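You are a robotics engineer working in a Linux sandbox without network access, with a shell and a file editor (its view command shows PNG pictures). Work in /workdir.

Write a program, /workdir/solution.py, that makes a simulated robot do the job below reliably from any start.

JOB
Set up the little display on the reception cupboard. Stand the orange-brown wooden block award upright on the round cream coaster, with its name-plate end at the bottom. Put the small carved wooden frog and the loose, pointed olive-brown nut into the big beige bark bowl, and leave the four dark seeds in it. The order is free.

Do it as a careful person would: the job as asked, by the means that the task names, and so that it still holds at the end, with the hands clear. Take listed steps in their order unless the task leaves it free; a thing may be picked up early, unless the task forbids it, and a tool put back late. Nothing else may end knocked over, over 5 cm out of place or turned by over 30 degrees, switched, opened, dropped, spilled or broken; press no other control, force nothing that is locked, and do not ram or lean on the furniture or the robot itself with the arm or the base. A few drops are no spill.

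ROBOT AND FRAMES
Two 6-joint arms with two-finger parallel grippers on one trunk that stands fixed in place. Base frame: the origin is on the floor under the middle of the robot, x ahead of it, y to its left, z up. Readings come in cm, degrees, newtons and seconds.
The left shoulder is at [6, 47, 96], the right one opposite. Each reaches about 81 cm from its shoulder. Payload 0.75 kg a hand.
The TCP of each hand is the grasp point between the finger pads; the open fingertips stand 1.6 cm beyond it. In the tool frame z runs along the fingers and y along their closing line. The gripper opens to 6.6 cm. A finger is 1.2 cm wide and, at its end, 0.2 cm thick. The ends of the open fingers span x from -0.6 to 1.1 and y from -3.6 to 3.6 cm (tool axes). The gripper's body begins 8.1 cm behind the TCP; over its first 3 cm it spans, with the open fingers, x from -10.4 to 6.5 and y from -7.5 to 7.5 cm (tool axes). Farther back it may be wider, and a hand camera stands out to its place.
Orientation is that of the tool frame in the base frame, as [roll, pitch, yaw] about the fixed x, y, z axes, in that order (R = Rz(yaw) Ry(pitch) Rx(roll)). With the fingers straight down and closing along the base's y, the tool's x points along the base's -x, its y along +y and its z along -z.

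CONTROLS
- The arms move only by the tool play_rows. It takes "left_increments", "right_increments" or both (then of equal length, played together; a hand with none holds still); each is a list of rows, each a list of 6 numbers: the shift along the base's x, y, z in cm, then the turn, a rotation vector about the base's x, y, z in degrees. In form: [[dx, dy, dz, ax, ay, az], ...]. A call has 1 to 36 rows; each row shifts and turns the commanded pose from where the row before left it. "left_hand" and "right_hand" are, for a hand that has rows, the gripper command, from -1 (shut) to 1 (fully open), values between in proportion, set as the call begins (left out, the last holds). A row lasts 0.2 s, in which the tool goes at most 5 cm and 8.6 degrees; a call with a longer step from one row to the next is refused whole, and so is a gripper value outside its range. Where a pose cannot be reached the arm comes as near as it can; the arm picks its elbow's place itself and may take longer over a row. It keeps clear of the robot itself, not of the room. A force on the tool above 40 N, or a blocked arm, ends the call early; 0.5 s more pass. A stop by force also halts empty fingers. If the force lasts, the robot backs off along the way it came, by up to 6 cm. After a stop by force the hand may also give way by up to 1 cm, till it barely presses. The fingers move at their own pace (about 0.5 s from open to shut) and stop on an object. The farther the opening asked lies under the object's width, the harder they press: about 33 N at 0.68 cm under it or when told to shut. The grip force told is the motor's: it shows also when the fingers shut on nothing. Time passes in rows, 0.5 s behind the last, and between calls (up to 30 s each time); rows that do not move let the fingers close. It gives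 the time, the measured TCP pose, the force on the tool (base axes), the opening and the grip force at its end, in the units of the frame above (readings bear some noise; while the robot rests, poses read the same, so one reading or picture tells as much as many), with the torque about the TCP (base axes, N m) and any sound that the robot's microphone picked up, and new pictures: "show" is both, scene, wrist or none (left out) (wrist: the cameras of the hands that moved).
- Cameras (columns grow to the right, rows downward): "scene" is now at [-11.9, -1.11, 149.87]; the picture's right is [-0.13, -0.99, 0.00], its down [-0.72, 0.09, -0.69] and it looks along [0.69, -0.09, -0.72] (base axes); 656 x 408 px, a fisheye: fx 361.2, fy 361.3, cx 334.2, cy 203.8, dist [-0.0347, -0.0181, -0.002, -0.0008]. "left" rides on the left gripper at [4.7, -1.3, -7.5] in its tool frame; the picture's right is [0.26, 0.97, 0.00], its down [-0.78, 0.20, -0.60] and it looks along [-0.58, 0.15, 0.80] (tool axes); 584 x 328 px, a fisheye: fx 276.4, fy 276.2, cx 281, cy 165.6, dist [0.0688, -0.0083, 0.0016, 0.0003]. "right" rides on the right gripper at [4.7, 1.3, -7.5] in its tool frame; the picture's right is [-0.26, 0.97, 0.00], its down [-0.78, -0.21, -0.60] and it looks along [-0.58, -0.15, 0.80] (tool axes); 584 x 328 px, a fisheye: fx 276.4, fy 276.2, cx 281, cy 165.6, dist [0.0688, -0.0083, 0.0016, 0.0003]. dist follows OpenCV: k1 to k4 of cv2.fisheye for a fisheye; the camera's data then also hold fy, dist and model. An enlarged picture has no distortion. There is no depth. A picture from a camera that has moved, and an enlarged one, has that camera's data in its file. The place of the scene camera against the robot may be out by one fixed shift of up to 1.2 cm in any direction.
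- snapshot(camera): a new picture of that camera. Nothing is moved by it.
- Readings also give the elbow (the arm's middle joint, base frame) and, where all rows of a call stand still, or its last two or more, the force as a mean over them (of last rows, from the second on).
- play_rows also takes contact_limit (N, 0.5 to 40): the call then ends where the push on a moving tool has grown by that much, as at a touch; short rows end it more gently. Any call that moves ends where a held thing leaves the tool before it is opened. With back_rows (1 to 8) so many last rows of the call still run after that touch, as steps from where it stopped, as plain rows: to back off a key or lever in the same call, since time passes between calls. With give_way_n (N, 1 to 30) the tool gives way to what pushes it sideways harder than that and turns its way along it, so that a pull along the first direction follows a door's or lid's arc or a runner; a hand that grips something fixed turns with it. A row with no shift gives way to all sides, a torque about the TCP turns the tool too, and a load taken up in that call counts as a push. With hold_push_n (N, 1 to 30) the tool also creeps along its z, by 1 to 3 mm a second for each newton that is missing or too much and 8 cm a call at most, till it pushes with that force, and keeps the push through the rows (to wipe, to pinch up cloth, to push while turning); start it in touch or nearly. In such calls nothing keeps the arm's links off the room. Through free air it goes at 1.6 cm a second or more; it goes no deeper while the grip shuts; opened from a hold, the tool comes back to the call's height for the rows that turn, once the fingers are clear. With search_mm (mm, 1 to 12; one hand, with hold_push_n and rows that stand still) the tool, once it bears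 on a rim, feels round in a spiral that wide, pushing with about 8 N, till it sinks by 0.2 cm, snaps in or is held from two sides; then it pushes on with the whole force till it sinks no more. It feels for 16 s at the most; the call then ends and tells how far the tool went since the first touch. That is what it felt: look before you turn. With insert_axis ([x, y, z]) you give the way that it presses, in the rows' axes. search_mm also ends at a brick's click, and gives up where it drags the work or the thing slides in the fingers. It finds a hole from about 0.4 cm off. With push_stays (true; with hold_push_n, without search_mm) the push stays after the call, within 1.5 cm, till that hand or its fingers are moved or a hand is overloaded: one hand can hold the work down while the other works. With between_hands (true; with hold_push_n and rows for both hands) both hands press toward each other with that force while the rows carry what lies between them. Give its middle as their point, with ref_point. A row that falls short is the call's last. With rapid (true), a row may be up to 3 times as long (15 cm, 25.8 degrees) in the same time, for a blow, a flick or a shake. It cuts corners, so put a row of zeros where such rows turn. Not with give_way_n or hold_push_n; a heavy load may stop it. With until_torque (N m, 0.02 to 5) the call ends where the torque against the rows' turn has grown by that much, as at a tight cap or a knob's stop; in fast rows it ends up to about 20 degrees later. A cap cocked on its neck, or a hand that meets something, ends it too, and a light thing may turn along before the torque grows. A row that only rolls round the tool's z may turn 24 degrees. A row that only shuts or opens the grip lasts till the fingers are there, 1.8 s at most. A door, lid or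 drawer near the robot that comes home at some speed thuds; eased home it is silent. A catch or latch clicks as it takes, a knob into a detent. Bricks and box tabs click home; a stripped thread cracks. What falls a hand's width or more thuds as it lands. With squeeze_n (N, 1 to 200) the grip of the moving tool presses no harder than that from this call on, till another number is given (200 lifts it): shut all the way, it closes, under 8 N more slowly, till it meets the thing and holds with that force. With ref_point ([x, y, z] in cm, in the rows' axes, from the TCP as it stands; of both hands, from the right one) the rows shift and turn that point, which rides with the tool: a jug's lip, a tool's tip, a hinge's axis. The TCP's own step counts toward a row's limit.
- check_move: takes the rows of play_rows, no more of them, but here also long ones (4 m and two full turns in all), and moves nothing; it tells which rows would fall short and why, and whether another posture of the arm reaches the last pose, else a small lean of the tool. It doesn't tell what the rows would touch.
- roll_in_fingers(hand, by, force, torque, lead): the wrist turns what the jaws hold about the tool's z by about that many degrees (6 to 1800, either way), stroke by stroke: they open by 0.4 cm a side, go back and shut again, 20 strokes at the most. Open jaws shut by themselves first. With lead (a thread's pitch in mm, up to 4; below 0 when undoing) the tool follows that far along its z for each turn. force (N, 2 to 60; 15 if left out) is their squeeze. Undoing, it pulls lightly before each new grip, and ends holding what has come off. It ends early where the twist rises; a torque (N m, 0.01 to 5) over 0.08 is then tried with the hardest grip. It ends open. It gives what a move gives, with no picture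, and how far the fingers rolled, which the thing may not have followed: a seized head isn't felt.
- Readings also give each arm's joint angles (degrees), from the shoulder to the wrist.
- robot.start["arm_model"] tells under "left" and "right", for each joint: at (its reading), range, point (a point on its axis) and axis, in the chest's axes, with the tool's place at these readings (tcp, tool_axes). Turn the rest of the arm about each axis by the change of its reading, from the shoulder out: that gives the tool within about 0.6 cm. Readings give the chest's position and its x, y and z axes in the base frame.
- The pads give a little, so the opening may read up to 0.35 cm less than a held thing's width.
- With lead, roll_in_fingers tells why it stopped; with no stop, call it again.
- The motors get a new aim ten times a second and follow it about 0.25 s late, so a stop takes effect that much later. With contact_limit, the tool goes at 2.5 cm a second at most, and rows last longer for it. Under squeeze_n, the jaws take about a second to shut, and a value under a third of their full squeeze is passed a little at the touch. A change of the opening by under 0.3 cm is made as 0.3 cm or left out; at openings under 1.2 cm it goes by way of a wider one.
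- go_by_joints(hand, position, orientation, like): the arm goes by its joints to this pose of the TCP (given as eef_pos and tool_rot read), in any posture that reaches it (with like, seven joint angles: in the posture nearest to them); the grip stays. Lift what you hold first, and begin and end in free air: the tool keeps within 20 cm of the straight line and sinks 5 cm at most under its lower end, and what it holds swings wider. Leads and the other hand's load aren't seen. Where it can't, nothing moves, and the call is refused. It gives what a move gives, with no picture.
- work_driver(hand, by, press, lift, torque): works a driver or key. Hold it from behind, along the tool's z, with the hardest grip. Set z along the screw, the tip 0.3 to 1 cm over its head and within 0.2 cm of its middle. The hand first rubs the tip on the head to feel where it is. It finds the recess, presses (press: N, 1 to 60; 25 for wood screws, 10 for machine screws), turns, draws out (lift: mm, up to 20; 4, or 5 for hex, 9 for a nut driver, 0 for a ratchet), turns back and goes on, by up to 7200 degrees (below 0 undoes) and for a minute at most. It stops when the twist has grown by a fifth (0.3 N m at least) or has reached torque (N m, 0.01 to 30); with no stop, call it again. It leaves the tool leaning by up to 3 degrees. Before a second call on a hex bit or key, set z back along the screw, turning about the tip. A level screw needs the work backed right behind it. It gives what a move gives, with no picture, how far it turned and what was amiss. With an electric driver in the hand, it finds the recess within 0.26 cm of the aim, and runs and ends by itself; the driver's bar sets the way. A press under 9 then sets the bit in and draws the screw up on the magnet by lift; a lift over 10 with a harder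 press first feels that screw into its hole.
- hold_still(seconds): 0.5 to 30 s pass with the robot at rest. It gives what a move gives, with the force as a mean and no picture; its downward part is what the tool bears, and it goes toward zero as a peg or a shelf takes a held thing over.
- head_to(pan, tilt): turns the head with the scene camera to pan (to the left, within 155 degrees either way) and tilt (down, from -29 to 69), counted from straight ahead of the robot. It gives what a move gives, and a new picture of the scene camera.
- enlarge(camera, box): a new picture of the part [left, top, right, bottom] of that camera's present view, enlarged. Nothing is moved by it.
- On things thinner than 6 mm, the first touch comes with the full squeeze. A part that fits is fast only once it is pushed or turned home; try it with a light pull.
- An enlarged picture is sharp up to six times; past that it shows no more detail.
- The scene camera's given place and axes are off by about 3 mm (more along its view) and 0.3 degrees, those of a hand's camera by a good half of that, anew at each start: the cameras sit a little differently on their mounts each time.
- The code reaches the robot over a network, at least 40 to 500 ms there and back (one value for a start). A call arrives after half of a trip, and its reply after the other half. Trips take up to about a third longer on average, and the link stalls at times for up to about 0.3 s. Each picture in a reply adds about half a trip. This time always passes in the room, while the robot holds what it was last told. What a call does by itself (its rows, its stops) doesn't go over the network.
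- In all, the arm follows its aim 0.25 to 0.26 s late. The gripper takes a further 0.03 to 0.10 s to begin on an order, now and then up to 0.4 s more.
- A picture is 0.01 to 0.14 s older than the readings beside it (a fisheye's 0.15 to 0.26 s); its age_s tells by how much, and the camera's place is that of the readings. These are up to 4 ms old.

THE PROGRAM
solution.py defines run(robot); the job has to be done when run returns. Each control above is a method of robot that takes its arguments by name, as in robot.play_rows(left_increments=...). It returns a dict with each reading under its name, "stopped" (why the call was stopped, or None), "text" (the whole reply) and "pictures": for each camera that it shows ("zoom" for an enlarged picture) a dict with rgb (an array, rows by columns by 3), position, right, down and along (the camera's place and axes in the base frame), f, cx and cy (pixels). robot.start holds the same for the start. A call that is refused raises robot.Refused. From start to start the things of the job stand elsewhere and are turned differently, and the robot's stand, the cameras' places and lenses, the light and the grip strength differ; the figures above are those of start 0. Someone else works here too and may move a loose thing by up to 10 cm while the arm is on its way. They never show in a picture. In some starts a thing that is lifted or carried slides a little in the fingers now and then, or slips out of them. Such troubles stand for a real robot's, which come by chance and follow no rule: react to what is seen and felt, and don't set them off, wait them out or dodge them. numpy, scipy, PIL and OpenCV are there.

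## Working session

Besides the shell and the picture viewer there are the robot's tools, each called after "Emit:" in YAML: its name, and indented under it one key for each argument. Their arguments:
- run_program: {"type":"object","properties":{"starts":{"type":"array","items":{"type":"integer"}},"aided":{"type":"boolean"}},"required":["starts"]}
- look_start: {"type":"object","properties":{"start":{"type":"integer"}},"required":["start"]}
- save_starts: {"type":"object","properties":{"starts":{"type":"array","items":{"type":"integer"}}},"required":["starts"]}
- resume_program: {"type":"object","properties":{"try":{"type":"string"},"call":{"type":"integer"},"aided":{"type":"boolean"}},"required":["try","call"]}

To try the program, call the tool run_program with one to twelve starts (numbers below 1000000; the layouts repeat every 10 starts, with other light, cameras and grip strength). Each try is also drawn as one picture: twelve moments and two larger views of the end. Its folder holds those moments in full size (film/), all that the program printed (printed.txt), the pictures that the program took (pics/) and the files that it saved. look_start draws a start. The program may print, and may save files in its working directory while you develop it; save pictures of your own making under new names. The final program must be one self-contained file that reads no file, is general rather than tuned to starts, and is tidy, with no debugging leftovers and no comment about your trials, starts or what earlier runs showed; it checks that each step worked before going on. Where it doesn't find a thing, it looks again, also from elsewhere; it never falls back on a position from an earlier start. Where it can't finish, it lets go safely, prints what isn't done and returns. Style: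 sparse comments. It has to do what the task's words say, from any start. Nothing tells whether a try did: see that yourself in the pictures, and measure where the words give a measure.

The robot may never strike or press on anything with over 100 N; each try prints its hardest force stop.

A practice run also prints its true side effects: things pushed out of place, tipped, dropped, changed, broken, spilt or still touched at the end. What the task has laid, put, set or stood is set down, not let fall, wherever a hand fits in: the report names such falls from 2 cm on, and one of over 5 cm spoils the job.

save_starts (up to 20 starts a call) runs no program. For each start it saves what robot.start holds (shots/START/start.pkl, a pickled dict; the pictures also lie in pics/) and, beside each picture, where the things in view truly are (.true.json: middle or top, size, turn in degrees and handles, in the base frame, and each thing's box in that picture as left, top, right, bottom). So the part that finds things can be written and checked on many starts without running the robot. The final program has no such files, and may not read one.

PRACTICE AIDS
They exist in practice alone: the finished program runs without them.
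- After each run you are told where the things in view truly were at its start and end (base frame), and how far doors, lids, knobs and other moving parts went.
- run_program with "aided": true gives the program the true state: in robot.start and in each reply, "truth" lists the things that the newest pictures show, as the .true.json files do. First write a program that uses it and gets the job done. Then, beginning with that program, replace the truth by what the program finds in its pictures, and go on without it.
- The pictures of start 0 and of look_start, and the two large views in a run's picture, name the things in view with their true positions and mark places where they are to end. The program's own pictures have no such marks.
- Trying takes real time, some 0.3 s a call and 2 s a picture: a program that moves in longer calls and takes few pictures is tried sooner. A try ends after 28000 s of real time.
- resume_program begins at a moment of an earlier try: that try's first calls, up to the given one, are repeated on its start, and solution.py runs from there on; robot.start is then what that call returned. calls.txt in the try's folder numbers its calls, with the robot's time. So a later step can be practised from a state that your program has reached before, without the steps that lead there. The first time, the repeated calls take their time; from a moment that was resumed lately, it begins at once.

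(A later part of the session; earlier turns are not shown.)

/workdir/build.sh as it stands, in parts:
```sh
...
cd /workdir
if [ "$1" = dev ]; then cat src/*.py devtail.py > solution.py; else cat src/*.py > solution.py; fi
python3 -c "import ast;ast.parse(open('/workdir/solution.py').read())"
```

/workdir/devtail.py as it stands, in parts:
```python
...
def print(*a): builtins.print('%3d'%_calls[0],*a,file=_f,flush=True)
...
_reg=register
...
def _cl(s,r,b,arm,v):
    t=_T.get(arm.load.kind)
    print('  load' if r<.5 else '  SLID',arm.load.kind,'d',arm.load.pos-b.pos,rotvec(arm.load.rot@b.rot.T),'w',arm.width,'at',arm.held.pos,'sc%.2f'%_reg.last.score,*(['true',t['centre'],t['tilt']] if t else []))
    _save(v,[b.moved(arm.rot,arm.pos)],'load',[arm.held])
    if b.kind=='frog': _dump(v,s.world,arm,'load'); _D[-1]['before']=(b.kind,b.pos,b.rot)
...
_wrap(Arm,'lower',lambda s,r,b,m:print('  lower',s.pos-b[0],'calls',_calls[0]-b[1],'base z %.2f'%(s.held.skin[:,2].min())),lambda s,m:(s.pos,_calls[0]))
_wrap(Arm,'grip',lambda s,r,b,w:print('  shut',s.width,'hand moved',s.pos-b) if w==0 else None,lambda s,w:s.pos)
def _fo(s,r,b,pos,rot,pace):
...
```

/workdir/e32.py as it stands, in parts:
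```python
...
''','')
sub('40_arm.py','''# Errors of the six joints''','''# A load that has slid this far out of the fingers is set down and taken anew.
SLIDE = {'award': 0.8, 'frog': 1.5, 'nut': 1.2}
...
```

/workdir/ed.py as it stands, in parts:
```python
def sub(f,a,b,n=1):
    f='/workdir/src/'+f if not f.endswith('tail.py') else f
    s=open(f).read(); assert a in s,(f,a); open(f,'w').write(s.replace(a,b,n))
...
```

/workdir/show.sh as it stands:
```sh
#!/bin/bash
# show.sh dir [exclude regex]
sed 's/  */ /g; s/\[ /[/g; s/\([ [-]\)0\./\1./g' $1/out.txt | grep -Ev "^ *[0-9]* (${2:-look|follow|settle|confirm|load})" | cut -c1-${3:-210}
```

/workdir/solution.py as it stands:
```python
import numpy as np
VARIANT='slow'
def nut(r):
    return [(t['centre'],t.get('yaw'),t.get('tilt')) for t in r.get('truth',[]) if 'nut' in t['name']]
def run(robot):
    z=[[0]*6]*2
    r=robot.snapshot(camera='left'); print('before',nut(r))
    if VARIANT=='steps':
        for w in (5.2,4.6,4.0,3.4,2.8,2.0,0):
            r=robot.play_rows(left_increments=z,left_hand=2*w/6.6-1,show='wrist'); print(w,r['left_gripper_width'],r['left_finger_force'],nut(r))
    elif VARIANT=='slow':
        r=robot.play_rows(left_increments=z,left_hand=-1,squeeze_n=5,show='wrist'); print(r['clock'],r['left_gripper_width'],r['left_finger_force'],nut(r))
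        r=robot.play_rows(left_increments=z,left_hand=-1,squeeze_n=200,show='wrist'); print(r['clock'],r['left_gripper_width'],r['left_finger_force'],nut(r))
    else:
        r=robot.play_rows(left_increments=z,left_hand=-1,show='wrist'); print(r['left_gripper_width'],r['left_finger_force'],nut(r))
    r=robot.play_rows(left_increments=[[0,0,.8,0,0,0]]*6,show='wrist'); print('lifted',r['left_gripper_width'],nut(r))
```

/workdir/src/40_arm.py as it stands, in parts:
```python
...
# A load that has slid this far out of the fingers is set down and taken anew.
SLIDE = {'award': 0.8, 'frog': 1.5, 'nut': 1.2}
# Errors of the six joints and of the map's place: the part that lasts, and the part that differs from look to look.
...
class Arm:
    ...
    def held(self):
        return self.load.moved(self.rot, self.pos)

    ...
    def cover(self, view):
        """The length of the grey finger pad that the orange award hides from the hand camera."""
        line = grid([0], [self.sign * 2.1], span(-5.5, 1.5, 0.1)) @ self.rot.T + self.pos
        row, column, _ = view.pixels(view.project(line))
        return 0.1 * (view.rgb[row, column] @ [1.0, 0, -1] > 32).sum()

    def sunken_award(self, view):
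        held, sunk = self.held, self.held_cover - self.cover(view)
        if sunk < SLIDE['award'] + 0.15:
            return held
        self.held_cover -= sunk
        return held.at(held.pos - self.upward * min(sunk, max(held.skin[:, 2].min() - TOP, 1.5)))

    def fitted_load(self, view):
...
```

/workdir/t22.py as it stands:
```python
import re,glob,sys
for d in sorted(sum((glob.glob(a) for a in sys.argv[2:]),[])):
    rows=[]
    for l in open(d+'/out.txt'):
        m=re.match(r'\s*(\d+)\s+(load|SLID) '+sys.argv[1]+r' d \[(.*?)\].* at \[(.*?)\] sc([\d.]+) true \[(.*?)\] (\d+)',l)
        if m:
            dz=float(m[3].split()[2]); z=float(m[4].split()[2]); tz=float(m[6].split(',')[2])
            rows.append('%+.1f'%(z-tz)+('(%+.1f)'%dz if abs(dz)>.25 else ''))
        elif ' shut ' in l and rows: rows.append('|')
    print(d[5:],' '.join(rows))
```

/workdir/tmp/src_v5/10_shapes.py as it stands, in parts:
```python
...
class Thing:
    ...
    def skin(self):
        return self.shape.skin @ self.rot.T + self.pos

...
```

```bash
cd /workdir && python3 - <<'E'
from ed import *
sub('40_arm.py',"""        if sunk < SLIDE['award'] + 0.15:
            return held
        self.held_cover -= sunk
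        return held.at(held.pos - self.upward * min(sunk, max(held.skin[:, 2].min() - TOP, 1.5)))
""","""        if sunk < 0.85:
            return held
        self.held_cover -= sunk
        return held.at(held.pos - self.upward * sunk)
""")
sub('40_arm.py',"{'award': 0.8,","{'award': 0.6,")
sub('devtail.py',"""lambda s,r,b,w:print('  shut',s.width,'hand moved',s.pos-b) if w==0 else None""","""lambda s,r,b,w:print('  shut',s.width) if w==0 else None""")
sub('devtail.py',"""'sc%.2f'%_reg.last.score,*(['true'""","""'sc%.2f'%(_reg.last.score if b.kind!='award' else arm.cover(v)),*(['true'""")
E
awk 'length>120' src/*.py; ./build.sh dev
```

```text
(no output)
```

Emit:
run_program:
  starts: [88,97,33,82,89,87]
  aided: true

```text
start 88: the program ran to its end; ended at 276 s after 160 calls; force stops 0; side effects: none; picture: runs/032_start88/film.png
truly, at the start (base frame, cm): gum block award middle [47.9, 5.1, 76.2], turned 55.0 degrees; coaster middle [45.5, 19.9, 70.2], turned -93.0 degrees; wooden frog middle [47.9, -38.5, 72.5], turned -135.0 degrees; paperbark bowl middle [57.2, -20.9, 73.9], turned -135.0 degrees; bunya nut middle [58.0, 9.9, 71.2], turned -70.0 degrees; black bean seed middle [54.0, -24.1, 72.5], turned -135.0 degrees; black bean seed middle [54.0, -17.7, 72.5], turned 75.0 degrees; black bean seed middle [60.4, -24.1, 72.5], turned -65.0 degrees; black bean seed middle [60.4, -17.7, 72.5], turned 5.0 degrees; screen standby key middle [70.1, -48.0, 81.8], slid to -0.0 (shut 0.0, open 0.3)
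truly, at the end (base frame, cm): gum block award middle [45.0, 20.0, 76.7], turned 55.0 degrees; coaster middle [45.6, 19.9, 70.2], turned -93.0 degrees; wooden frog middle [57.1, -27.2, 73.7], turned -87.0 degrees; paperbark bowl middle [57.2, -20.9, 73.9], turned -135.0 degrees; bunya nut middle [50.0, -19.9, 72.4], turned -87.0 degrees
truly, parts that move: screen standby key slides from 0 (shut) to 3 (open) mm: -0 at the start, -0 to -0 on the way, -0 at the end; map cupboard door turns from 0 (shut) to 100 (open) degrees: 0 at the start, 0 to 0 on the way, 0 at the end; leaflet cupboard door turns from 0 (shut) to 100 (open) degrees: 0 at the start, 0 to 0 on the way, 0 at the end; screen next key slides from 0 (shut) to 3 (open) mm: -0 at the start, -0 to -0 on the way, -0 at the end

start 97: the program ran to its end; ended at 362 s after 172 calls; force stops 0; side effects: none; picture: runs/032_start97/film.png
truly, at the start (base frame, cm): gum block award middle [44.2, 6.2, 76.2], turned 65.0 degrees; coaster middle [39.5, 13.9, 70.2], turned -52.0 degrees; wooden frog middle [41.6, -33.3, 72.5], turned 36.0 degrees; paperbark bowl middle [53.6, -17.3, 73.9], turned -135.0 degrees; bunya nut middle [55.6, 6.9, 71.2], turned 11.0 degrees; black bean seed middle [50.4, -20.5, 72.5], turned -135.0 degrees; black bean seed middle [50.5, -14.1, 72.5], turned 75.0 degrees; black bean seed middle [56.8, -20.5, 72.5], turned -65.0 degrees; black bean seed middle [56.8, -14.2, 72.5], turned 5.0 degrees; screen standby key middle [66.6, -44.4, 81.8], slid to -0.0 (shut 0.0, open 0.3); document folder middle [56.4, -50.6, 70.6], turned -87.0 degrees
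truly, at the end (base frame, cm): gum block award middle [39.7, 14.1, 76.7], turned 64.0 degrees; coaster middle [39.6, 13.9, 70.2], turned -52.0 degrees; wooden frog middle [47.7, -17.3, 73.7], turned 180.0 degrees; paperbark bowl middle [53.7, -17.3, 73.9], turned -135.0 degrees; bunya nut middle [54.1, -24.5, 72.4], turned 10.0 degrees
truly, parts that move: screen standby key slides from 0 (shut) to 3 (open) mm: -0 at the start, -0 to -0 on the way, -0 at the end; leaflet cupboard door turns from 0 (shut) to 100 (open) degrees: 0 at the start, 0 to 0 on the way, 0 at the end; screen next key slides from 0 (shut) to 3 (open) mm: -0 at the start, -0 to -0 on the way, -0 at the end

start 33: the program ran to its end; ended at 353 s after 212 calls; force stops 2, the hardest at 40 N; side effects: none; picture: runs/032_start33/film.png
truly, at the start (base frame, cm): gum block award middle [42.5, -2.2, 76.2], turned 29.0 degrees; coaster middle [45.9, 26.7, 70.2], turned -127.0 degrees; wooden frog middle [41.7, -31.3, 72.5], turned -94.0 degrees; paperbark bowl middle [53.6, -17.3, 73.9], turned -135.0 degrees; bunya nut middle [48.9, 11.3, 71.2], turned -77.0 degrees; black bean seed middle [50.4, -20.5, 72.5], turned -135.0 degrees; black bean seed middle [50.5, -14.1, 72.5], turned 75.0 degrees; black bean seed middle [56.8, -20.5, 72.5], turned -65.0 degrees; black bean seed middle [56.8, -14.2, 72.5], turned 5.0 degrees; screen standby key middle [66.6, -44.4, 81.8], slid to -0.0 (shut 0.0, open 0.3)
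truly, at the end (base frame, cm): gum block award middle [45.7, 26.6, 76.7], turned 29.0 degrees; coaster middle [45.9, 26.7, 70.2], turned -127.0 degrees; wooden frog middle [53.4, -23.9, 73.7], turned -83.0 degrees; paperbark bowl middle [53.5, -17.3, 73.9], turned -134.0 degrees; bunya nut middle [52.3, -10.5, 72.4], turned 180.0 degrees
truly, parts that move: screen standby key slides from 0 (shut) to 3 (open) mm: -0 at the start, -0 to -0 on the way, -0 at the end; map cupboard door turns from 0 (shut) to 100 (open) degrees: 0 at the start, 0 to 0 on the way, 0 at the end; leaflet cupboard door turns from 0 (shut) to 100 (open) degrees: 0 at the start, 0 to 0 on the way, 0 at the end; screen next key slides from 0 (shut) to 3 (open) mm: -0 at the start, -0 to -0 on the way, -0 at the end

start 82: the program ran to its end; ended at 384 s after 199 calls; force stops 0; side effects: none; picture: runs/032_start82/film.png
truly, at the start (base frame, cm): gum block award middle [42.9, 4.0, 76.2], turned 2.0 degrees; coaster middle [44.1, 26.7, 70.2], turned -21.0 degrees; wooden frog middle [44.4, -34.9, 72.5], turned -135.0 degrees; paperbark bowl middle [53.6, -17.3, 73.9], turned -135.0 degrees; bunya nut middle [55.7, 22.4, 71.2], turned 50.0 degrees; black bean seed middle [50.5, -14.1, 72.5], turned 75.0 degrees; black bean seed middle [50.4, -20.5, 72.5], turned -135.0 degrees
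truly, at the end (base frame, cm): gum block award middle [44.2, 26.5, 76.7], turned 2.0 degrees; coaster middle [44.1, 26.7, 70.2], turned -21.0 degrees; wooden frog middle [54.3, -24.3, 73.7], turned -75.0 degrees; paperbark bowl middle [53.6, -17.5, 73.9], turned -135.0 degrees; bunya nut middle [46.8, -17.2, 72.4], turned 90.0 degrees
truly, parts that move: map cupboard door turns from 0 (shut) to 100 (open) degrees: 0 at the start, 0 to 0 on the way, 0 at the end; leaflet cupboard door turns from 0 (shut) to 100 (open) degrees: 0 at the start, 0 to 0 on the way, 0 at the end; screen standby key slides from 0 (shut) to 3 (open) mm: -0 at the start, -0 to -0 on the way, -0 at the end; screen next key slides from 0 (shut) to 3 (open) mm: -0 at the start, -0 to -0 on the way, -0 at the end

start 89: the program ran to its end; ended at 296 s after 170 calls; force stops 0; side effects: none; picture: runs/032_start89/film.png
truly, at the start (base frame, cm): gum block award middle [48.7, 8.0, 76.2], turned -7.0 degrees; coaster middle [44.8, 28.9, 70.2], turned 13.0 degrees; wooden frog middle [51.5, -34.9, 72.5], turned -135.0 degrees; paperbark bowl middle [60.7, -17.3, 73.9], turned -135.0 degrees; bunya nut middle [60.8, 11.8, 71.2], turned 27.0 degrees; black bean seed middle [57.5, -14.1, 72.5], turned 75.0 degrees; black bean seed middle [57.5, -20.5, 72.5], turned -135.0 degrees
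truly, at the end (base frame, cm): gum block award middle [44.8, 29.0, 76.7], turned -7.0 degrees; coaster middle [44.9, 28.9, 70.2], turned 13.0 degrees; wooden frog middle [54.3, -17.2, 73.7], turned -87.0 degrees; paperbark bowl middle [60.7, -17.3, 73.9], turned -135.0 degrees; bunya nut middle [59.2, -10.0, 72.4], turned -61.0 degrees
truly, parts that move: map cupboard door turns from 0 (shut) to 100 (open) degrees: 0 at the start, 0 to 0 on the way, 0 at the end; leaflet cupboard door turns from 0 (shut) to 100 (open) degrees: 0 at the start, 0 to 0 on the way, 0 at the end; screen standby key slides from 0 (shut) to 3 (open) mm: -0 at the start, -0 to -0 on the way, -0 at the end; screen next key slides from 0 (shut) to 3 (open) mm: -0 at the start, -0 to -0 on the way, -0 at the end

start 87: the program ran to its end; ended at 390 s after 217 calls; force stops 0; side effects: none; picture: runs/032_start87/film.png
truly, at the start (base frame, cm): gum block award middle [44.2, 6.2, 76.2], turned 65.0 degrees; coaster middle [39.5, 13.9, 70.2], turned -52.0 degrees; wooden frog middle [41.6, -33.3, 72.5], turned 36.0 degrees; paperbark bowl middle [53.6, -17.3, 73.9], turned -135.0 degrees; bunya nut middle [55.6, 7.0, 71.2], turned 11.0 degrees; black bean seed middle [50.5, -14.1, 72.5], turned 75.0 degrees; black bean seed middle [50.5, -20.5, 72.5], turned -135.0 degrees; black bean seed middle [56.8, -14.2, 72.5], turned 5.0 degrees; black bean seed middle [56.8, -20.5, 72.5], turned -65.0 degrees
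truly, at the end (base frame, cm): gum block award middle [39.6, 13.8, 76.7], turned 63.0 degrees; coaster middle [39.4, 13.7, 70.2], turned -54.0 degrees; wooden frog middle [47.5, -17.4, 73.7], turned 84.0 degrees; paperbark bowl middle [53.7, -17.3, 73.9], turned -135.0 degrees; bunya nut middle [54.1, -24.4, 72.4], turned -5.0 degrees
truly, parts that move: leaflet cupboard door turns from 0 (shut) to 100 (open) degrees: 0 at the start, 0 to 0 on the way, 0 at the end; screen standby key slides from 0 (shut) to 3 (open) mm: -0 at the start, -0 to -0 on the way, -0 at the end; screen next key slides from 0 (shut) to 3 (open) mm: -0 at the start, -0 to -0 on the way, -0 at the end
```

```bash
cd /workdir && for d in runs/032_*; do echo == $d; ./show.sh $d 'look|follow|confirm|load|shut|SURVEY|PLAN|lower' 150;  grep shut $d/out.txt | awk '{printf "%s ", $3}'; echo; done; python3 t22.py award 'runs/032_*'; sed 's/  */ /g' runs/032_start33/out.txt | awk '$1>=12 && $1<=62' | grep -v follow | cut -c1-150
```

```text
== runs/032_start33
 19 STOP 36.9 stopped in row 6 (left hand): the force on the tool passed its limit at 40 N (the readings
 19 the left arm was stopped: stopped in row 6 (left hand): the force on the tool passed its limit at 40 N (the readings are from after the stop); the
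 23 STOP 41.9 stopped in row 3 (left hand): the force on the tool passed its limit at 40 N (the readings
 23 the left arm was stopped: stopped in row 3 (left hand): the force on the tool passed its limit at 40 N (the readings are from after the stop); the
212 END clock 352 cpu 67
4.12 4.09 3.99 3.98 2.59 2.53 2.68 2.59 2.35 2.31 
== runs/032_start82
150 settle [-.1 -. 7.4] -> [.3 .2 .1] .5 calls 3
199 END clock 383 cpu 70
2.76 2.7 3.99 3.96 2.55 2.49 2.52 2.49 2.37 2.31 
== runs/032_start87
 27 SLID award d [-.4 -. 2.6] [. -. -.] w 3.95 at [38.8 13.3 76.5] sc2.00 true [39.2, 12.4, 76.7] 0
 37 RESEAT done [38.6 13.2 81.3] -> [38.4 13.6 80.3] load [-.2 . 2.1] held [38.4 13.5 78.2] [38.9, 12.7, 78.7] 0
169 WEAK nut [52.5 -24.5 72.4] y83 s0.80 ('nut', .05) moved [. . .]
217 END clock 389 cpu 65
3.99 3.95 3.99 3.95 3.99 3.95 3.04 2.97 2.62 2.55 2.38 2.31 
== runs/032_start88
 18 settle [. .2 .8] -> [-.2 .2 -.3] .7 calls 2
118 WEAK nut [49.9 -19.8 72.4] y14 s0.45 ('nut', .45) moved [.3 -. . ]
160 END clock 275 cpu 44
4.12 4.07 2.83 2.53 2.71 2.62 2.37 2.3 
== runs/032_start89
126 WEAK nut [58.2 -9.5 72.4] y22 s0.35 ('nut', .35) moved [-.8 .2 . ]
170 END clock 295 cpu 52
4.0 3.98 2.6 2.4 2.67 2.62 2.38 2.3 
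== runs/032_start97
172 END clock 360 cpu 79
4.0 3.96 2.77 2.66 2.52 2.44 2.37 2.29 
032_start33 +0.1 +0.1 | | +0.0 +0.0 -0.1 +0.0 -0.1 +0.3 +0.3 +0.3 +0.3 | | | | | |
032_start82 +0.0 +0.0 +0.5 +0.5 +0.5 +0.6 +0.6 +0.6 | | | | | |
032_start87 +0.0 +0.1 +0.0 -0.2(+2.6) | | -0.5 -0.5 -0.5 | | -0.1 +0.0 +0.0 | | | | | |
032_start88 -0.1 +0.0 +0.0 +0.0 +0.0 +0.0 | | | | | |
032_start89 +0.0 -0.1 +0.0 -0.1 -0.1 -0.1 -0.1 -0.1 | | | | | |
032_start97 +0.0 +0.1 +0.0 +0.1 +0.1 | | | | | |
 12 look l sc0.76 n1 d [-0.2 -0. -0. ] [ 0.1 -0.3 -0. ] cal [-0.8 -0. -0. 2.3 -0.2 -0.5 -0.2 -0.1 0. ]
 12 confirm award [42.2 -2.2 76.3] y29 s0.73 ('award', 0.73) moved [0. 0. 0.]
 16 shut 4.12
 17 shut 4.09
 19 STOP 36.9 stopped in row 6 (left hand): the force on the tool passed its limit at 40 N (the readings
 19 the left arm was stopped: stopped in row 6 (left hand): the force on the tool passed its limit at 40 N (the readings are from after the stop); the
 23 STOP 41.9 stopped in row 3 (left hand): the force on the tool passed its limit at 40 N (the readings
 23 the left arm was stopped: stopped in row 3 (left hand): the force on the tool passed its limit at 40 N (the readings are from after the stop); the
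 25 load award d [ 0. 0. -0.] [ 0. -0. 0.] w 4.0 at [39.8 2.6 76.7] sc5.50 true [40.1, 2.7, 76.6] 3
 26 load award d [0. 0. 0.] [-0. -0. -0.] w 4.0 at [39.8 2.6 76.7] sc5.50 true [40.1, 2.7, 76.6] 3
 26 look l sc0.90 n0 d [0.1 0. 0.1] [ 0.2 -0.2 -0.1] cal [-0.9 -0. -0. 2.4 -0.1 -0.5 -0.1 -0.2 0. ]
 33 lower [ 0.1 -0.1 -0.6] calls 3 base z 70.29
 38 look l sc0.70 n1 d [ 0.1 -0.1 -0.1] [-0.4 0.3 0.1] cal [-0.8 -0. -0. 2.2 -0.2 -0.5 -0.1 -0.2 0. ]
 38 confirm award [40. 2.6 76.3] y28 s0.61 ('award', 0.61) moved [0. 0. 0.]
 41 SURVEY t=68 seeds 4 [('b', 0.84), ('a', 0.75), ('a', 0.7), ('c', 0.98), ('f', 0.66), ('n', 0.9)]
 41 PLAN left award coaster c0.1 g0.1 lean-8 tilt0 o6.6 [45.4 26.6 76.7]
 44 look l sc0.71 n1 d [ 0. 0. -0.] [0.2 0.1 0. ] cal [-0.7 -0. -0. 2.2 -0.1 -0.4 -0.1 -0.2 0. ]
 44 confirm award [40. 2.7 76.3] y28 s0.63 ('award', 0.63) moved [ 0. 0. -0.]
 46 look l sc0.73 n1 d [-0.1 0. -0. ] [0.2 0. 0. ] cal [-0.8 0. -0. 2.2 -0.1 -0.5 -0. -0.2 0. ]
 46 confirm award [40. 2.6 76.3] y28 s0.67 ('award', 0.67) moved [-0. -0. 0.]
 52 shut 3.99
 53 shut 3.98
 57 load award d [ 0. 0. -0.] [0. 0. 0.] w 3.98 at [40. 2.7 78.3] sc5.30 true [40.1, 2.8, 78.3] 1
 59 load award d [-0. -0. 0.] [-0. 0. -0.] w 3.98 at [39. 6.1 78.8] sc5.30 true [39.2, 6.2, 78.8] 0
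 61 load award d [-0. -0. -0.] [-0. 0. 0.] w 3.98 at [40. 10.1 78.4] sc5.30 true [40.1, 10.2, 78.5] 0
```

```bash
cd /workdir && sed 's/  */ /g' runs/032_start87/out.txt | awk '$1<=82' | cut -c1-170; sed 's/  */ /g' runs/032_start82/out.txt | grep -E 'award' | grep -v SURVEY| cut -c1-150;  sed 's/  */ /g' runs/032_start82/out.txt | awk '$1>=140 && $1<=158' | cut -c1-150
```

```text
 5 SURVEY t=9 cupboard [33.6 0. 70. ] y6 s0.94 | bowl [ 52.5 -17.5 73.9] y-0 s0.88 | award [43.1 5.8 76.3] y68 s0.84 | coaster [38.4 13.6 70.2] y0 s0.97 | frog [ 40.5 -33
 5 PLAN left award coaster c0.2 g0.0 lean0 tilt0 o6.6 [38.4 13.6 76.7]
 7 follow l 3.5 err [-0.1 0.2 -1.4] [1.3 1.1 0.3] dq [ 0. 1.5 0.1 0.1 0.2 -0.3]
 8 look l sc0.83 n1 d [-1.1 -0. 0.2] [-1. 1.7 -0.3] cal [-0.1 -0.2 0. -1.9 0.6 0.3 -0.3 0.3 0. ]
 10 look l sc0.80 n1 d [ 0.1 -0.3 0.1] [0.2 0.3 0.3] cal [-0.1 -0.2 -0.1 -2. 1.1 0.2 -0.2 0.1 0.1]
 10 confirm award [43.2 5.8 76.3] y64 s0.75 ('award', 0.75) moved [ 0.1 -0. 0. ]
 12 look l sc0.78 n1 d [-0.1 0.3 -0.2] [ 0.2 -0.7 -0.1] cal [-0.2 -0.1 0.1 -1.6 0.6 0.2 -0.4 0.2 0. ]
 12 confirm award [43.2 5.7 76.2] y65 s0.69 ('award', 0.69) moved [-0. -0. -0.]
 16 shut 3.99
 17 shut 3.95
 19 follow l 0.9 err [-0.3 0.3 -1. ] [ 1.2 1.2 -0.3] dq [ 0. 1.2 -0.4 0. 0.9 0.1]
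 21 load award d [ 0. 0. -0.] [-0. 0. 0.] w 3.95 at [43. 6. 78.1] sc4.60 true [44.1, 6.4, 78.1] 2
 23 load award d [-0. -0. -0.] [ 0. -0. -0.] w 3.95 at [41.7 8.5 78.7] sc4.60 true [42.8, 8.8, 78.6] 1
 25 load award d [0. 0. 0.] [-0. -0. 0.] w 3.95 at [39.8 11.2 78.5] sc4.70 true [40.9, 11.5, 78.5] 1
 26 follow l 1.5 err [ 0.3 -0.2 0.8] [-1.1 -1.1 -0. ] dq [ 0.1 -1.2 0.3 -0.2 -0.6 0.3]
 27 SLID award d [-0.4 -0. 2.6] [ 0. -0. -0.] w 3.95 at [38.8 13.3 76.5] sc2.00 true [39.2, 12.4, 76.7] 0
 29 lower [ 0. -0. -0.] calls 2 base z 70.25
 32 shut 3.99
 33 shut 3.95
 37 load award d [0. 0. 0.] [ 0. -0. -0.] w 3.95 at [38.4 13.5 78.2] sc5.40 true [38.9, 12.7, 78.7] 0
 37 RESEAT done [38.6 13.2 81.3] -> [38.4 13.6 80.3] load [-0.2 0. 2.1] held [38.4 13.5 78.2] [38.9, 12.7, 78.7] 0
 39 load award d [ 0. 0. -0.] [-0. 0. 0.] w 3.95 at [38.5 13.6 78.2] sc5.40 true [39.0, 12.8, 78.7] 0
 42 load award d [0. 0. 0.] [ 0. 0. -0.] w 3.95 at [38.5 13.6 78.2] sc5.40 true [39.0, 12.8, 78.7] 0
 42 look l sc0.72 n0 d [-0. -0.2 0.1] [-0.1 0. -0.1] cal [-0.2 -0.1 0. -1.5 0.6 0.2 -0.4 0.2 0. ]
 50 lower [ 0.1 -0.1 -1.3] calls 4 base z 70.16
 55 look l sc0.78 n1 d [-0.1 0.1 0. ] [-0.1 0.1 0.1] cal [-0.2 -0.1 0.1 -1.6 0.5 0.3 -0.5 0.2 0. ]
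 55 confirm award [37.9 12.3 76.8] y65 s0.70 ('award', 0.7) moved [-0.5 -1.3 -0. ]
 56 follow l 3.5 err [ 0.1 -0.1 1.1] [-1.9 0.9 -0.2] dq [ 1.3 1. -2.8 -1.8 2.8 1.3]
 58 SURVEY t=93 seeds 4 [('b', 0.88), ('a', 0.83), ('c', 0.5), ('f', 0.62), ('n', 0.93), ('n', 0.59)]
 58 PLAN left award coaster c0.1 g0.0 lean0 tilt0 o6.6 [38.4 13.6 76.7]
 60 follow l 3.5 err [-0.3 0.3 -1.3] [ 1.9 1.1 -0.3] dq [-0.2 1.5 0.1 0.4 0.6 -0. ]
 61 look l sc0.77 n1 d [-0.1 -0.3 0.1] [-0.2 0.2 0.8] cal [-0.1 -0.1 -0. -1.6 0.7 -0.1 -0.5 0.1 0. ]
 61 confirm award [37.9 12.3 76.8] y64 s0.73 ('award', 0.73) moved [ 0. 0.1 -0. ]
 63 look l sc0.73 n1 d [-0.1 0. 0. ] [ 0.2 -0. -0.2] cal [-0.1 -0.1 -0. -1.6 0.8 -0.3 -0.5 0. 0. ]
 63 confirm award [38. 12.4 76.8] y64 s0.72 ('award', 0.72) moved [ 0. 0. -0.]
 68 shut 3.99
 69 shut 3.95
 73 load award d [-0. -0. 0.] [-0. -0. 0.] w 3.95 at [37.9 12.5 78. ] sc4.80 true [39.1, 12.9, 78.1] 1
 75 load award d [ 0. 0. -0.] [-0. 0. 0.] w 3.95 at [38.7 13.7 78.5] sc4.80 true [39.9, 14.1, 78.5] 0
 78 load award d [0. 0. 0.] [-0. 0. 0.] w 3.95 at [38.7 13.7 78.5] sc4.80 true [39.9, 14.1, 78.5] 0
 78 look l sc0.69 n0 d [ 0.1 0.1 -0. ] [ 0.1 -0.1 -0.2] cal [-0.1 -0.1 -0. -1.6 0.8 -0.3 -0.5 0. 0. ]
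 42 PLAN left award coaster c0.1 g0.1 lean-8 tilt0 o6.6 [43.9 25.9 76.7]
 45 confirm award [42.8 3.2 76.3] y2 s0.77 ('award', 0.77) moved [-0. -0. 0.]
 47 confirm award [42.8 3.2 76.3] y2 s0.78 ('award', 0.78) moved [-0. 0. 0.]
 57 load award d [-0. 0. 0.] [0. 0. 0.] w 3.96 at [42.5 3.2 78.2] sc5.10 true [42.7, 3.9, 78.2] 1
 59 load award d [ 0. 0. -0.] [0. 0. 0.] w 3.96 at [42.4 7.4 78.7] sc5.10 true [42.6, 8.1, 78.7] 1
 61 load award d [-0. -0. 0.] [ 0. -0. 0.] w 3.96 at [42.5 11.7 78.6] sc4.50 true [42.6, 12.3, 78.1] 1
 63 load award d [ 0. -0. 0.] [-0. -0. -0.] w 3.96 at [42.6 15.3 78.4] sc4.60 true [42.7, 16.0, 77.9] 0
 65 load award d [ 0. -0. -0.] [ 0. -0. 0.] w 3.96 at [43. 18.8 78.4] sc4.60 true [43.0, 19.5, 77.9] 1
 67 load award d [ 0. -0. 0.] [-0. -0. -0.] w 3.96 at [43.1 22.4 78.5] sc4.70 true [43.1, 23.1, 77.9] 0
 69 load award d [ 0. -0. 0.] [0. 0. 0.] w 3.96 at [43.8 25.8 78.2] sc4.60 true [43.7, 26.4, 77.6] 1
 72 load award d [0. 0. 0.] [0. 0. 0.] w 3.96 at [43.8 25.8 78.2] sc4.60 true [43.7, 26.4, 77.6] 1
 82 confirm award [44. 25.8 76.8] y2 s0.82 ('award', 0.82) moved [ 0. -0. 0.]
140 load nut d [-0. -0.1 0. ] [2.3 1.1 0.1] w 2.49 at [ 41.6 -14.5 81.4] sc0.79 true [41.9, -13.6, 81.4] 5
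142 load nut d [ 0. -0. -0.] [ 0. 0. -0.] w 2.49 at [ 46.3 -18.3 80.6] sc0.84 true [46.6, -17.4, 80.5] 7
145 load nut d [-0. 0. 0.] [-1.5 0.2 0.3] w 2.49 at [ 46.3 -18.2 80.5] sc0.85 true [46.6, -17.4, 80.5] 7
145 look r sc0.73 n1 d [ 0.4 0.1 -0.1] [ 0.1 -0.3 -0.3] cal [ 1.2 0.1 -0. -4.2 -0.2 -0.3 -0. -0.1 -0. ]
150 settle [-0.1 -0. 7.4] -> [0.3 0.2 0.1] 0.5 calls 3
153 lower [ 0.2 0.1 -0.8] calls 3 base z 71.29
158 look r sc0.73 n1 d [-0.2 -0.2 -0.1] [-0.1 -0.4 0.5] cal [ 1.2 0.1 0. -4.4 -0.7 -0.6 -0.2 -0.2 -0. ]
158 confirm nut [ 46.5 -18.1 72.4] y180 s0.58 ('nut', 0.58) moved [-0. 0.1 0. ]
```

```bash
cd /workdir && rm -rf tmp/src_v6; cp -r src tmp/src_v6
```

```text
(no output)
```

Emit:
run_program:
  starts: [101,103,105,106,107,108,109,117]

```text
start 101: the program ran to its end; ended at 344 s after 174 calls; force stops 0; side effects: none; picture: runs/033_start101/film.png
truly, at the start (base frame, cm): gum block award middle [42.1, -0.8, 76.2], turned -147.0 degrees; coaster middle [38.5, 20.4, 70.2], turned -169.0 degrees; wooden frog middle [44.4, -34.9, 72.5], turned -135.0 degrees; paperbark bowl middle [53.6, -17.3, 73.9], turned -135.0 degrees; bunya nut middle [44.0, 29.5, 71.2], turned 107.0 degrees; black bean seed middle [50.5, -14.1, 72.5], turned 75.0 degrees; black bean seed middle [50.4, -20.5, 72.5], turned -135.0 degrees
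truly, at the end (base frame, cm): gum block award middle [38.5, 20.4, 76.7], turned -146.0 degrees; coaster middle [38.6, 20.4, 70.2], turned -169.0 degrees; wooden frog middle [53.8, -23.9, 73.7], turned -86.0 degrees; paperbark bowl middle [53.6, -17.3, 73.9], turned -135.0 degrees; bunya nut middle [52.3, -10.1, 72.4], turned -180.0 degrees
truly, parts that move: map cupboard door turns from 0 (shut) to 100 (open) degrees: 0 at the start, 0 to 0 on the way, 0 at the end; leaflet cupboard door turns from 0 (shut) to 100 (open) degrees: 0 at the start, 0 to 0 on the way, 0 at the end; screen standby key slides from 0 (shut) to 3 (open) mm: -0 at the start, -0 to -0 on the way, -0 at the end; screen next key slides from 0 (shut) to 3 (open) mm: -0 at the start, -0 to -0 on the way, -0 at the end

start 103: the program ran to its end; ended at 390 s after 212 calls; force stops 1, the hardest at 40 N; side effects: none; picture: runs/033_start103/film.png
truly, at the start (base frame, cm): gum block award middle [42.5, -2.2, 76.2], turned 29.0 degrees; coaster middle [45.9, 26.7, 70.2], turned -127.0 degrees; wooden frog middle [41.7, -31.3, 72.5], turned -94.0 degrees; paperbark bowl middle [53.6, -17.3, 73.9], turned -135.0 degrees; bunya nut middle [48.9, 11.3, 71.2], turned -77.0 degrees; black bean seed middle [50.5, -14.1, 72.5], turned 75.0 degrees; black bean seed middle [50.5, -20.5, 72.5], turned -135.0 degrees; black bean seed middle [56.8, -14.2, 72.5], turned 5.0 degrees; black bean seed middle [56.8, -20.5, 72.5], turned -65.0 degrees
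truly, at the end (base frame, cm): gum block award middle [45.8, 26.9, 76.7], turned 28.0 degrees; coaster middle [45.9, 26.7, 70.2], turned -127.0 degrees; wooden frog middle [53.9, -24.3, 73.7], turned -93.0 degrees; paperbark bowl middle [53.9, -17.5, 73.9], turned -135.0 degrees; bunya nut middle [46.7, -18.1, 72.4], turned -136.0 degrees
truly, parts that move: map cupboard door turns from 0 (shut) to 100 (open) degrees: 0 at the start, 0 to 0 on the way, 0 at the end; leaflet cupboard door turns from 0 (shut) to 100 (open) degrees: 0 at the start, 0 to 0 on the way, 0 at the end; screen standby key slides from 0 (shut) to 3 (open) mm: -0 at the start, -0 to -0 on the way, -0 at the end; screen next key slides from 0 (shut) to 3 (open) mm: -0 at the start, -0 to -0 on the way, -0 at the end

start 105: the program ran to its end; ended at 326 s after 167 calls; force stops 0; side effects: none; picture: runs/033_start105/film.png
truly, at the start (base frame, cm): gum block award middle [46.3, 3.2, 76.2], turned 117.0 degrees; coaster middle [47.5, 23.5, 70.2], turned -159.0 degrees; wooden frog middle [44.0, -30.1, 72.5], turned -44.0 degrees; paperbark bowl middle [57.2, -20.9, 73.9], turned -135.0 degrees; bunya nut middle [53.6, 6.8, 71.2], turned -100.0 degrees; black bean seed middle [54.0, -17.7, 72.5], turned 75.0 degrees; black bean seed middle [54.0, -24.1, 72.5], turned -135.0 degrees; black bean seed middle [60.4, -17.7, 72.5], turned 5.0 degrees; black bean seed middle [60.4, -24.1, 72.5], turned -65.0 degrees
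truly, at the end (base frame, cm): gum block award middle [47.5, 23.5, 76.7], turned 117.0 degrees; coaster middle [47.5, 23.4, 70.2], turned -159.0 degrees; wooden frog middle [58.1, -27.8, 73.7], turned -30.0 degrees; paperbark bowl middle [57.2, -20.9, 73.9], turned -135.0 degrees; bunya nut middle [50.8, -19.5, 72.4], turned -94.0 degrees
truly, parts that move: map cupboard door turns from 0 (shut) to 100 (open) degrees: 0 at the start, 0 to 0 on the way, 0 at the end; leaflet cupboard door turns from 0 (shut) to 100 (open) degrees: 0 at the start, 0 to 0 on the way, 0 at the end; screen standby key slides from 0 (shut) to 3 (open) mm: -0 at the start, -0 to -0 on the way, -0 at the end; screen next key slides from 0 (shut) to 3 (open) mm: -0 at the start, -0 to -0 on the way, -0 at the end

start 106: the program ran to its end; ended at 412 s after 208 calls; force stops 0; side effects: none; picture: runs/033_start106/film.png
truly, at the start (base frame, cm): gum block award middle [37.8, 2.3, 76.2], turned 52.0 degrees; coaster middle [40.0, 21.2, 70.2], turned -132.0 degrees; wooden frog middle [44.4, -34.9, 72.5], turned -135.0 degrees; paperbark bowl middle [53.6, -17.3, 73.9], turned -135.0 degrees; bunya nut middle [51.5, 9.2, 71.2], turned 21.0 degrees; black bean seed middle [50.5, -14.1, 72.5], turned 75.0 degrees; black bean seed middle [50.4, -20.5, 72.5], turned -135.0 degrees
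truly, at the end (base frame, cm): gum block award middle [40.4, 20.7, 76.7], turned 51.0 degrees; coaster middle [40.1, 21.1, 70.2], turned -132.0 degrees; wooden frog middle [47.5, -17.1, 73.7], turned -88.0 degrees; paperbark bowl middle [53.6, -17.3, 73.9], turned -135.0 degrees; bunya nut middle [54.3, -10.2, 72.4], turned -20.0 degrees
truly, parts that move: map cupboard door turns from 0 (shut) to 100 (open) degrees: 0 at the start, 0 to 0 on the way, 0 at the end; leaflet cupboard door turns from 0 (shut) to 100 (open) degrees: 0 at the start, 0 to 0 on the way, 0 at the end; screen standby key slides from 0 (shut) to 3 (open) mm: -0 at the start, -0 to -0 on the way, -0 at the end; screen next key slides from 0 (shut) to 3 (open) mm: -0 at the start, -0 to -0 on the way, -0 at the end

start 107: the program ran to its end; ended at 337 s after 174 calls; force stops 0; side effects: none; picture: runs/033_start107/film.png
truly, at the start (base frame, cm): gum block award middle [44.2, 6.2, 76.2], turned 65.0 degrees; coaster middle [39.5, 13.9, 70.2], turned -52.0 degrees; wooden frog middle [41.6, -33.3, 72.5], turned 36.0 degrees; paperbark bowl middle [53.6, -17.3, 73.9], turned -135.0 degrees; bunya nut middle [55.6, 6.9, 71.2], turned 11.0 degrees; black bean seed middle [50.4, -20.5, 72.5], turned -135.0 degrees; black bean seed middle [50.5, -14.1, 72.5], turned 75.0 degrees; black bean seed middle [56.8, -20.5, 72.5], turned -65.0 degrees; black bean seed middle [56.8, -14.2, 72.5], turned 5.0 degrees
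truly, at the end (base frame, cm): gum block award middle [39.8, 14.2, 76.7], turned 66.0 degrees; coaster middle [39.5, 13.9, 70.2], turned -52.0 degrees; wooden frog middle [47.0, -17.4, 73.7], turned 85.0 degrees; paperbark bowl middle [53.6, -17.3, 73.9], turned -135.0 degrees; bunya nut middle [52.6, -24.6, 72.4], turned 4.0 degrees
truly, parts that move: leaflet cupboard door turns from 0 (shut) to 100 (open) degrees: 0 at the start, 0 to 0 on the way, 0 at the end; screen standby key slides from 0 (shut) to 3 (open) mm: -0 at the start, -0 to -0 on the way, -0 at the end; screen next key slides from 0 (shut) to 3 (open) mm: -0 at the start, -0 to -0 on the way, -0 at the end

start 108: the program ran to its end; ended at 290 s after 176 calls; force stops 0; side effects: none; picture: runs/033_start108/film.png
truly, at the start (base frame, cm): gum block award middle [47.9, 5.1, 76.2], turned 55.0 degrees; coaster middle [45.5, 19.9, 70.2], turned -93.0 degrees; wooden frog middle [47.9, -38.5, 72.5], turned -135.0 degrees; paperbark bowl middle [57.2, -20.9, 73.9], turned -135.0 degrees; bunya nut middle [58.0, 9.9, 71.2], turned -70.0 degrees; black bean seed middle [54.0, -17.7, 72.5], turned 75.0 degrees; black bean seed middle [54.0, -24.0, 72.5], turned -135.0 degrees
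truly, at the end (base frame, cm): gum block award middle [45.7, 19.9, 76.7], turned 57.0 degrees; coaster middle [45.6, 19.9, 70.2], turned -93.0 degrees; wooden frog middle [57.6, -14.3, 73.7], turned -145.0 degrees; paperbark bowl middle [57.2, -20.9, 73.9], turned -135.0 degrees; bunya nut middle [57.8, -27.9, 72.4], turned 168.0 degrees
truly, parts that move: map cupboard door turns from 0 (shut) to 100 (open) degrees: 0 at the start, 0 to 0 on the way, 0 at the end; leaflet cupboard door turns from 0 (shut) to 100 (open) degrees: 0 at the start, 0 to 0 on the way, 0 at the end; screen standby key slides from 0 (shut) to 3 (open) mm: -0 at the start, -0 to -0 on the way, -0 at the end; screen next key slides from 0 (shut) to 3 (open) mm: -0 at the start, -0 to -0 on the way, -0 at the end

start 109: the program ran to its end; ended at 340 s after 168 calls; force stops 0; side effects: none; picture: runs/033_start109/film.png
truly, at the start (base frame, cm): gum block award middle [48.7, 8.0, 76.2], turned -7.0 degrees; coaster middle [44.8, 28.9, 70.2], turned 13.0 degrees; wooden frog middle [51.5, -34.9, 72.5], turned -135.0 degrees; paperbark bowl middle [60.7, -17.3, 73.9], turned -135.0 degrees; bunya nut middle [60.8, 11.8, 71.2], turned 27.0 degrees; black bean seed middle [57.5, -14.1, 72.5], turned 75.0 degrees; black bean seed middle [57.5, -20.5, 72.5], turned -135.0 degrees; black bean seed middle [63.9, -14.2, 72.5], turned 5.0 degrees; black bean seed middle [63.9, -20.5, 72.5], turned -65.0 degrees
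truly, at the end (base frame, cm): gum block award middle [44.7, 28.5, 76.7], turned -6.0 degrees; coaster middle [44.9, 28.9, 70.2], turned 13.0 degrees; wooden frog middle [54.6, -17.4, 73.7], turned -87.0 degrees; paperbark bowl middle [60.7, -17.3, 73.9], turned -135.0 degrees; bunya nut middle [59.6, -10.1, 72.4], turned -52.0 degrees
truly, parts that move: map cupboard door turns from 0 (shut) to 100 (open) degrees: 0 at the start, 0 to 0 on the way, 0 at the end; leaflet cupboard door turns from 0 (shut) to 100 (open) degrees: 0 at the start, 0 to 0 on the way, 0 at the end; screen standby key slides from 0 (shut) to 3 (open) mm: -0 at the start, -0 to -0 on the way, -0 at the end; screen next key slides from 0 (shut) to 3 (open) mm: -0 at the start, -0 to -0 on the way, -0 at the end

start 117: the program ran to its end; ended at 381 s after 203 calls; force stops 0; side effects: none; picture: runs/033_start117/film.png
truly, at the start (base frame, cm): gum block award middle [44.2, 6.2, 76.2], turned 65.0 degrees; coaster middle [39.5, 13.9, 70.2], turned -52.0 degrees; wooden frog middle [41.6, -33.3, 72.5], turned 36.0 degrees; paperbark bowl middle [53.6, -17.3, 73.9], turned -135.0 degrees; bunya nut middle [55.6, 6.9, 71.2], turned 11.0 degrees; black bean seed middle [50.5, -14.1, 72.5], turned 75.0 degrees; black bean seed middle [50.4, -20.5, 72.5], turned -135.0 degrees; black bean seed middle [56.8, -14.2, 72.5], turned 5.0 degrees; black bean seed middle [56.8, -20.5, 72.5], turned -65.0 degrees
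truly, at the end (base frame, cm): gum block award middle [39.9, 13.9, 76.7], turned 65.0 degrees; coaster middle [39.6, 13.9, 70.2], turned -52.0 degrees; wooden frog middle [52.9, -10.9, 73.7], turned 96.0 degrees; paperbark bowl middle [53.4, -17.4, 73.9], turned -136.0 degrees; bunya nut middle [53.8, -24.2, 72.4], turned -10.0 degrees
truly, parts that move: leaflet cupboard door turns from 0 (shut) to 100 (open) degrees: 0 at the start, 0 to 0 on the way, 0 at the end; screen standby key slides from 0 (shut) to 3 (open) mm: -0 at the start, -0 to -0 on the way, -0 at the end; screen next key slides from 0 (shut) to 3 (open) mm: -0 at the start, -0 to -0 on the way, -0 at the end
```

```bash
cd /workdir && ls && cat show.sh build.sh && ls runs | tail -12
```

```text
base.py
body.py
brief.sh
build.sh
calib.py
calib2.py
data.py
dev.py
devtail.py
e30.py
e31.py
e32.py
e33.py
ed.py
exp_nut.py
fr.py
fr2.py
fr3.py
fr4.py
jo.py
jo2.py
jo3.py
jo4.py
jo5.py
jumps.py
lib.py
mont.py
mv.py
out.txt
pics
runs
shots
show.sh
solution.py
src
start0
t1.py
t10.py
t11.py
t2.py
t20.py
t21.py
t22.py
t23.py
t24.py
t25.py
t26.py
t27.py
t28.py
t29.py
t3.py
t30.py
t4.py
t5.py
t6.py
t7.py
t8.py
t9.py
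tmp
util.py
v1.py
#!/bin/bash
# show.sh dir [exclude regex]
sed 's/  */ /g; s/\[ /[/g; s/\([ [-]\)0\./\1./g' $1/out.txt | grep -Ev "^ *[0-9]* (${2:-look|follow|settle|confirm|load})" | cut -c1-${3:-210}
#!/bin/bash
cd /workdir
if [ "$1" = dev ]; then cat src/*.py devtail.py > solution.py; else cat src/*.py > solution.py; fi
python3 -c "import ast;ast.parse(open('/workdir/solution.py').read())"
032_start87
032_start88
032_start89
032_start97
033_start101
033_start103
033_start105
033_start106
033_start107
033_start108
033_start109
033_start117
```

```bash
cd /workdir && wc -l src/*.py && diff -r src tmp/src_v6 && echo same
```

```text
   46 src/00_head.py
  190 src/10_shapes.py
  200 src/20_vision.py
  168 src/30_find.py
  223 src/40_arm.py
  262 src/50_plan.py
  482 src/60_job.py
 1571 total
same
```

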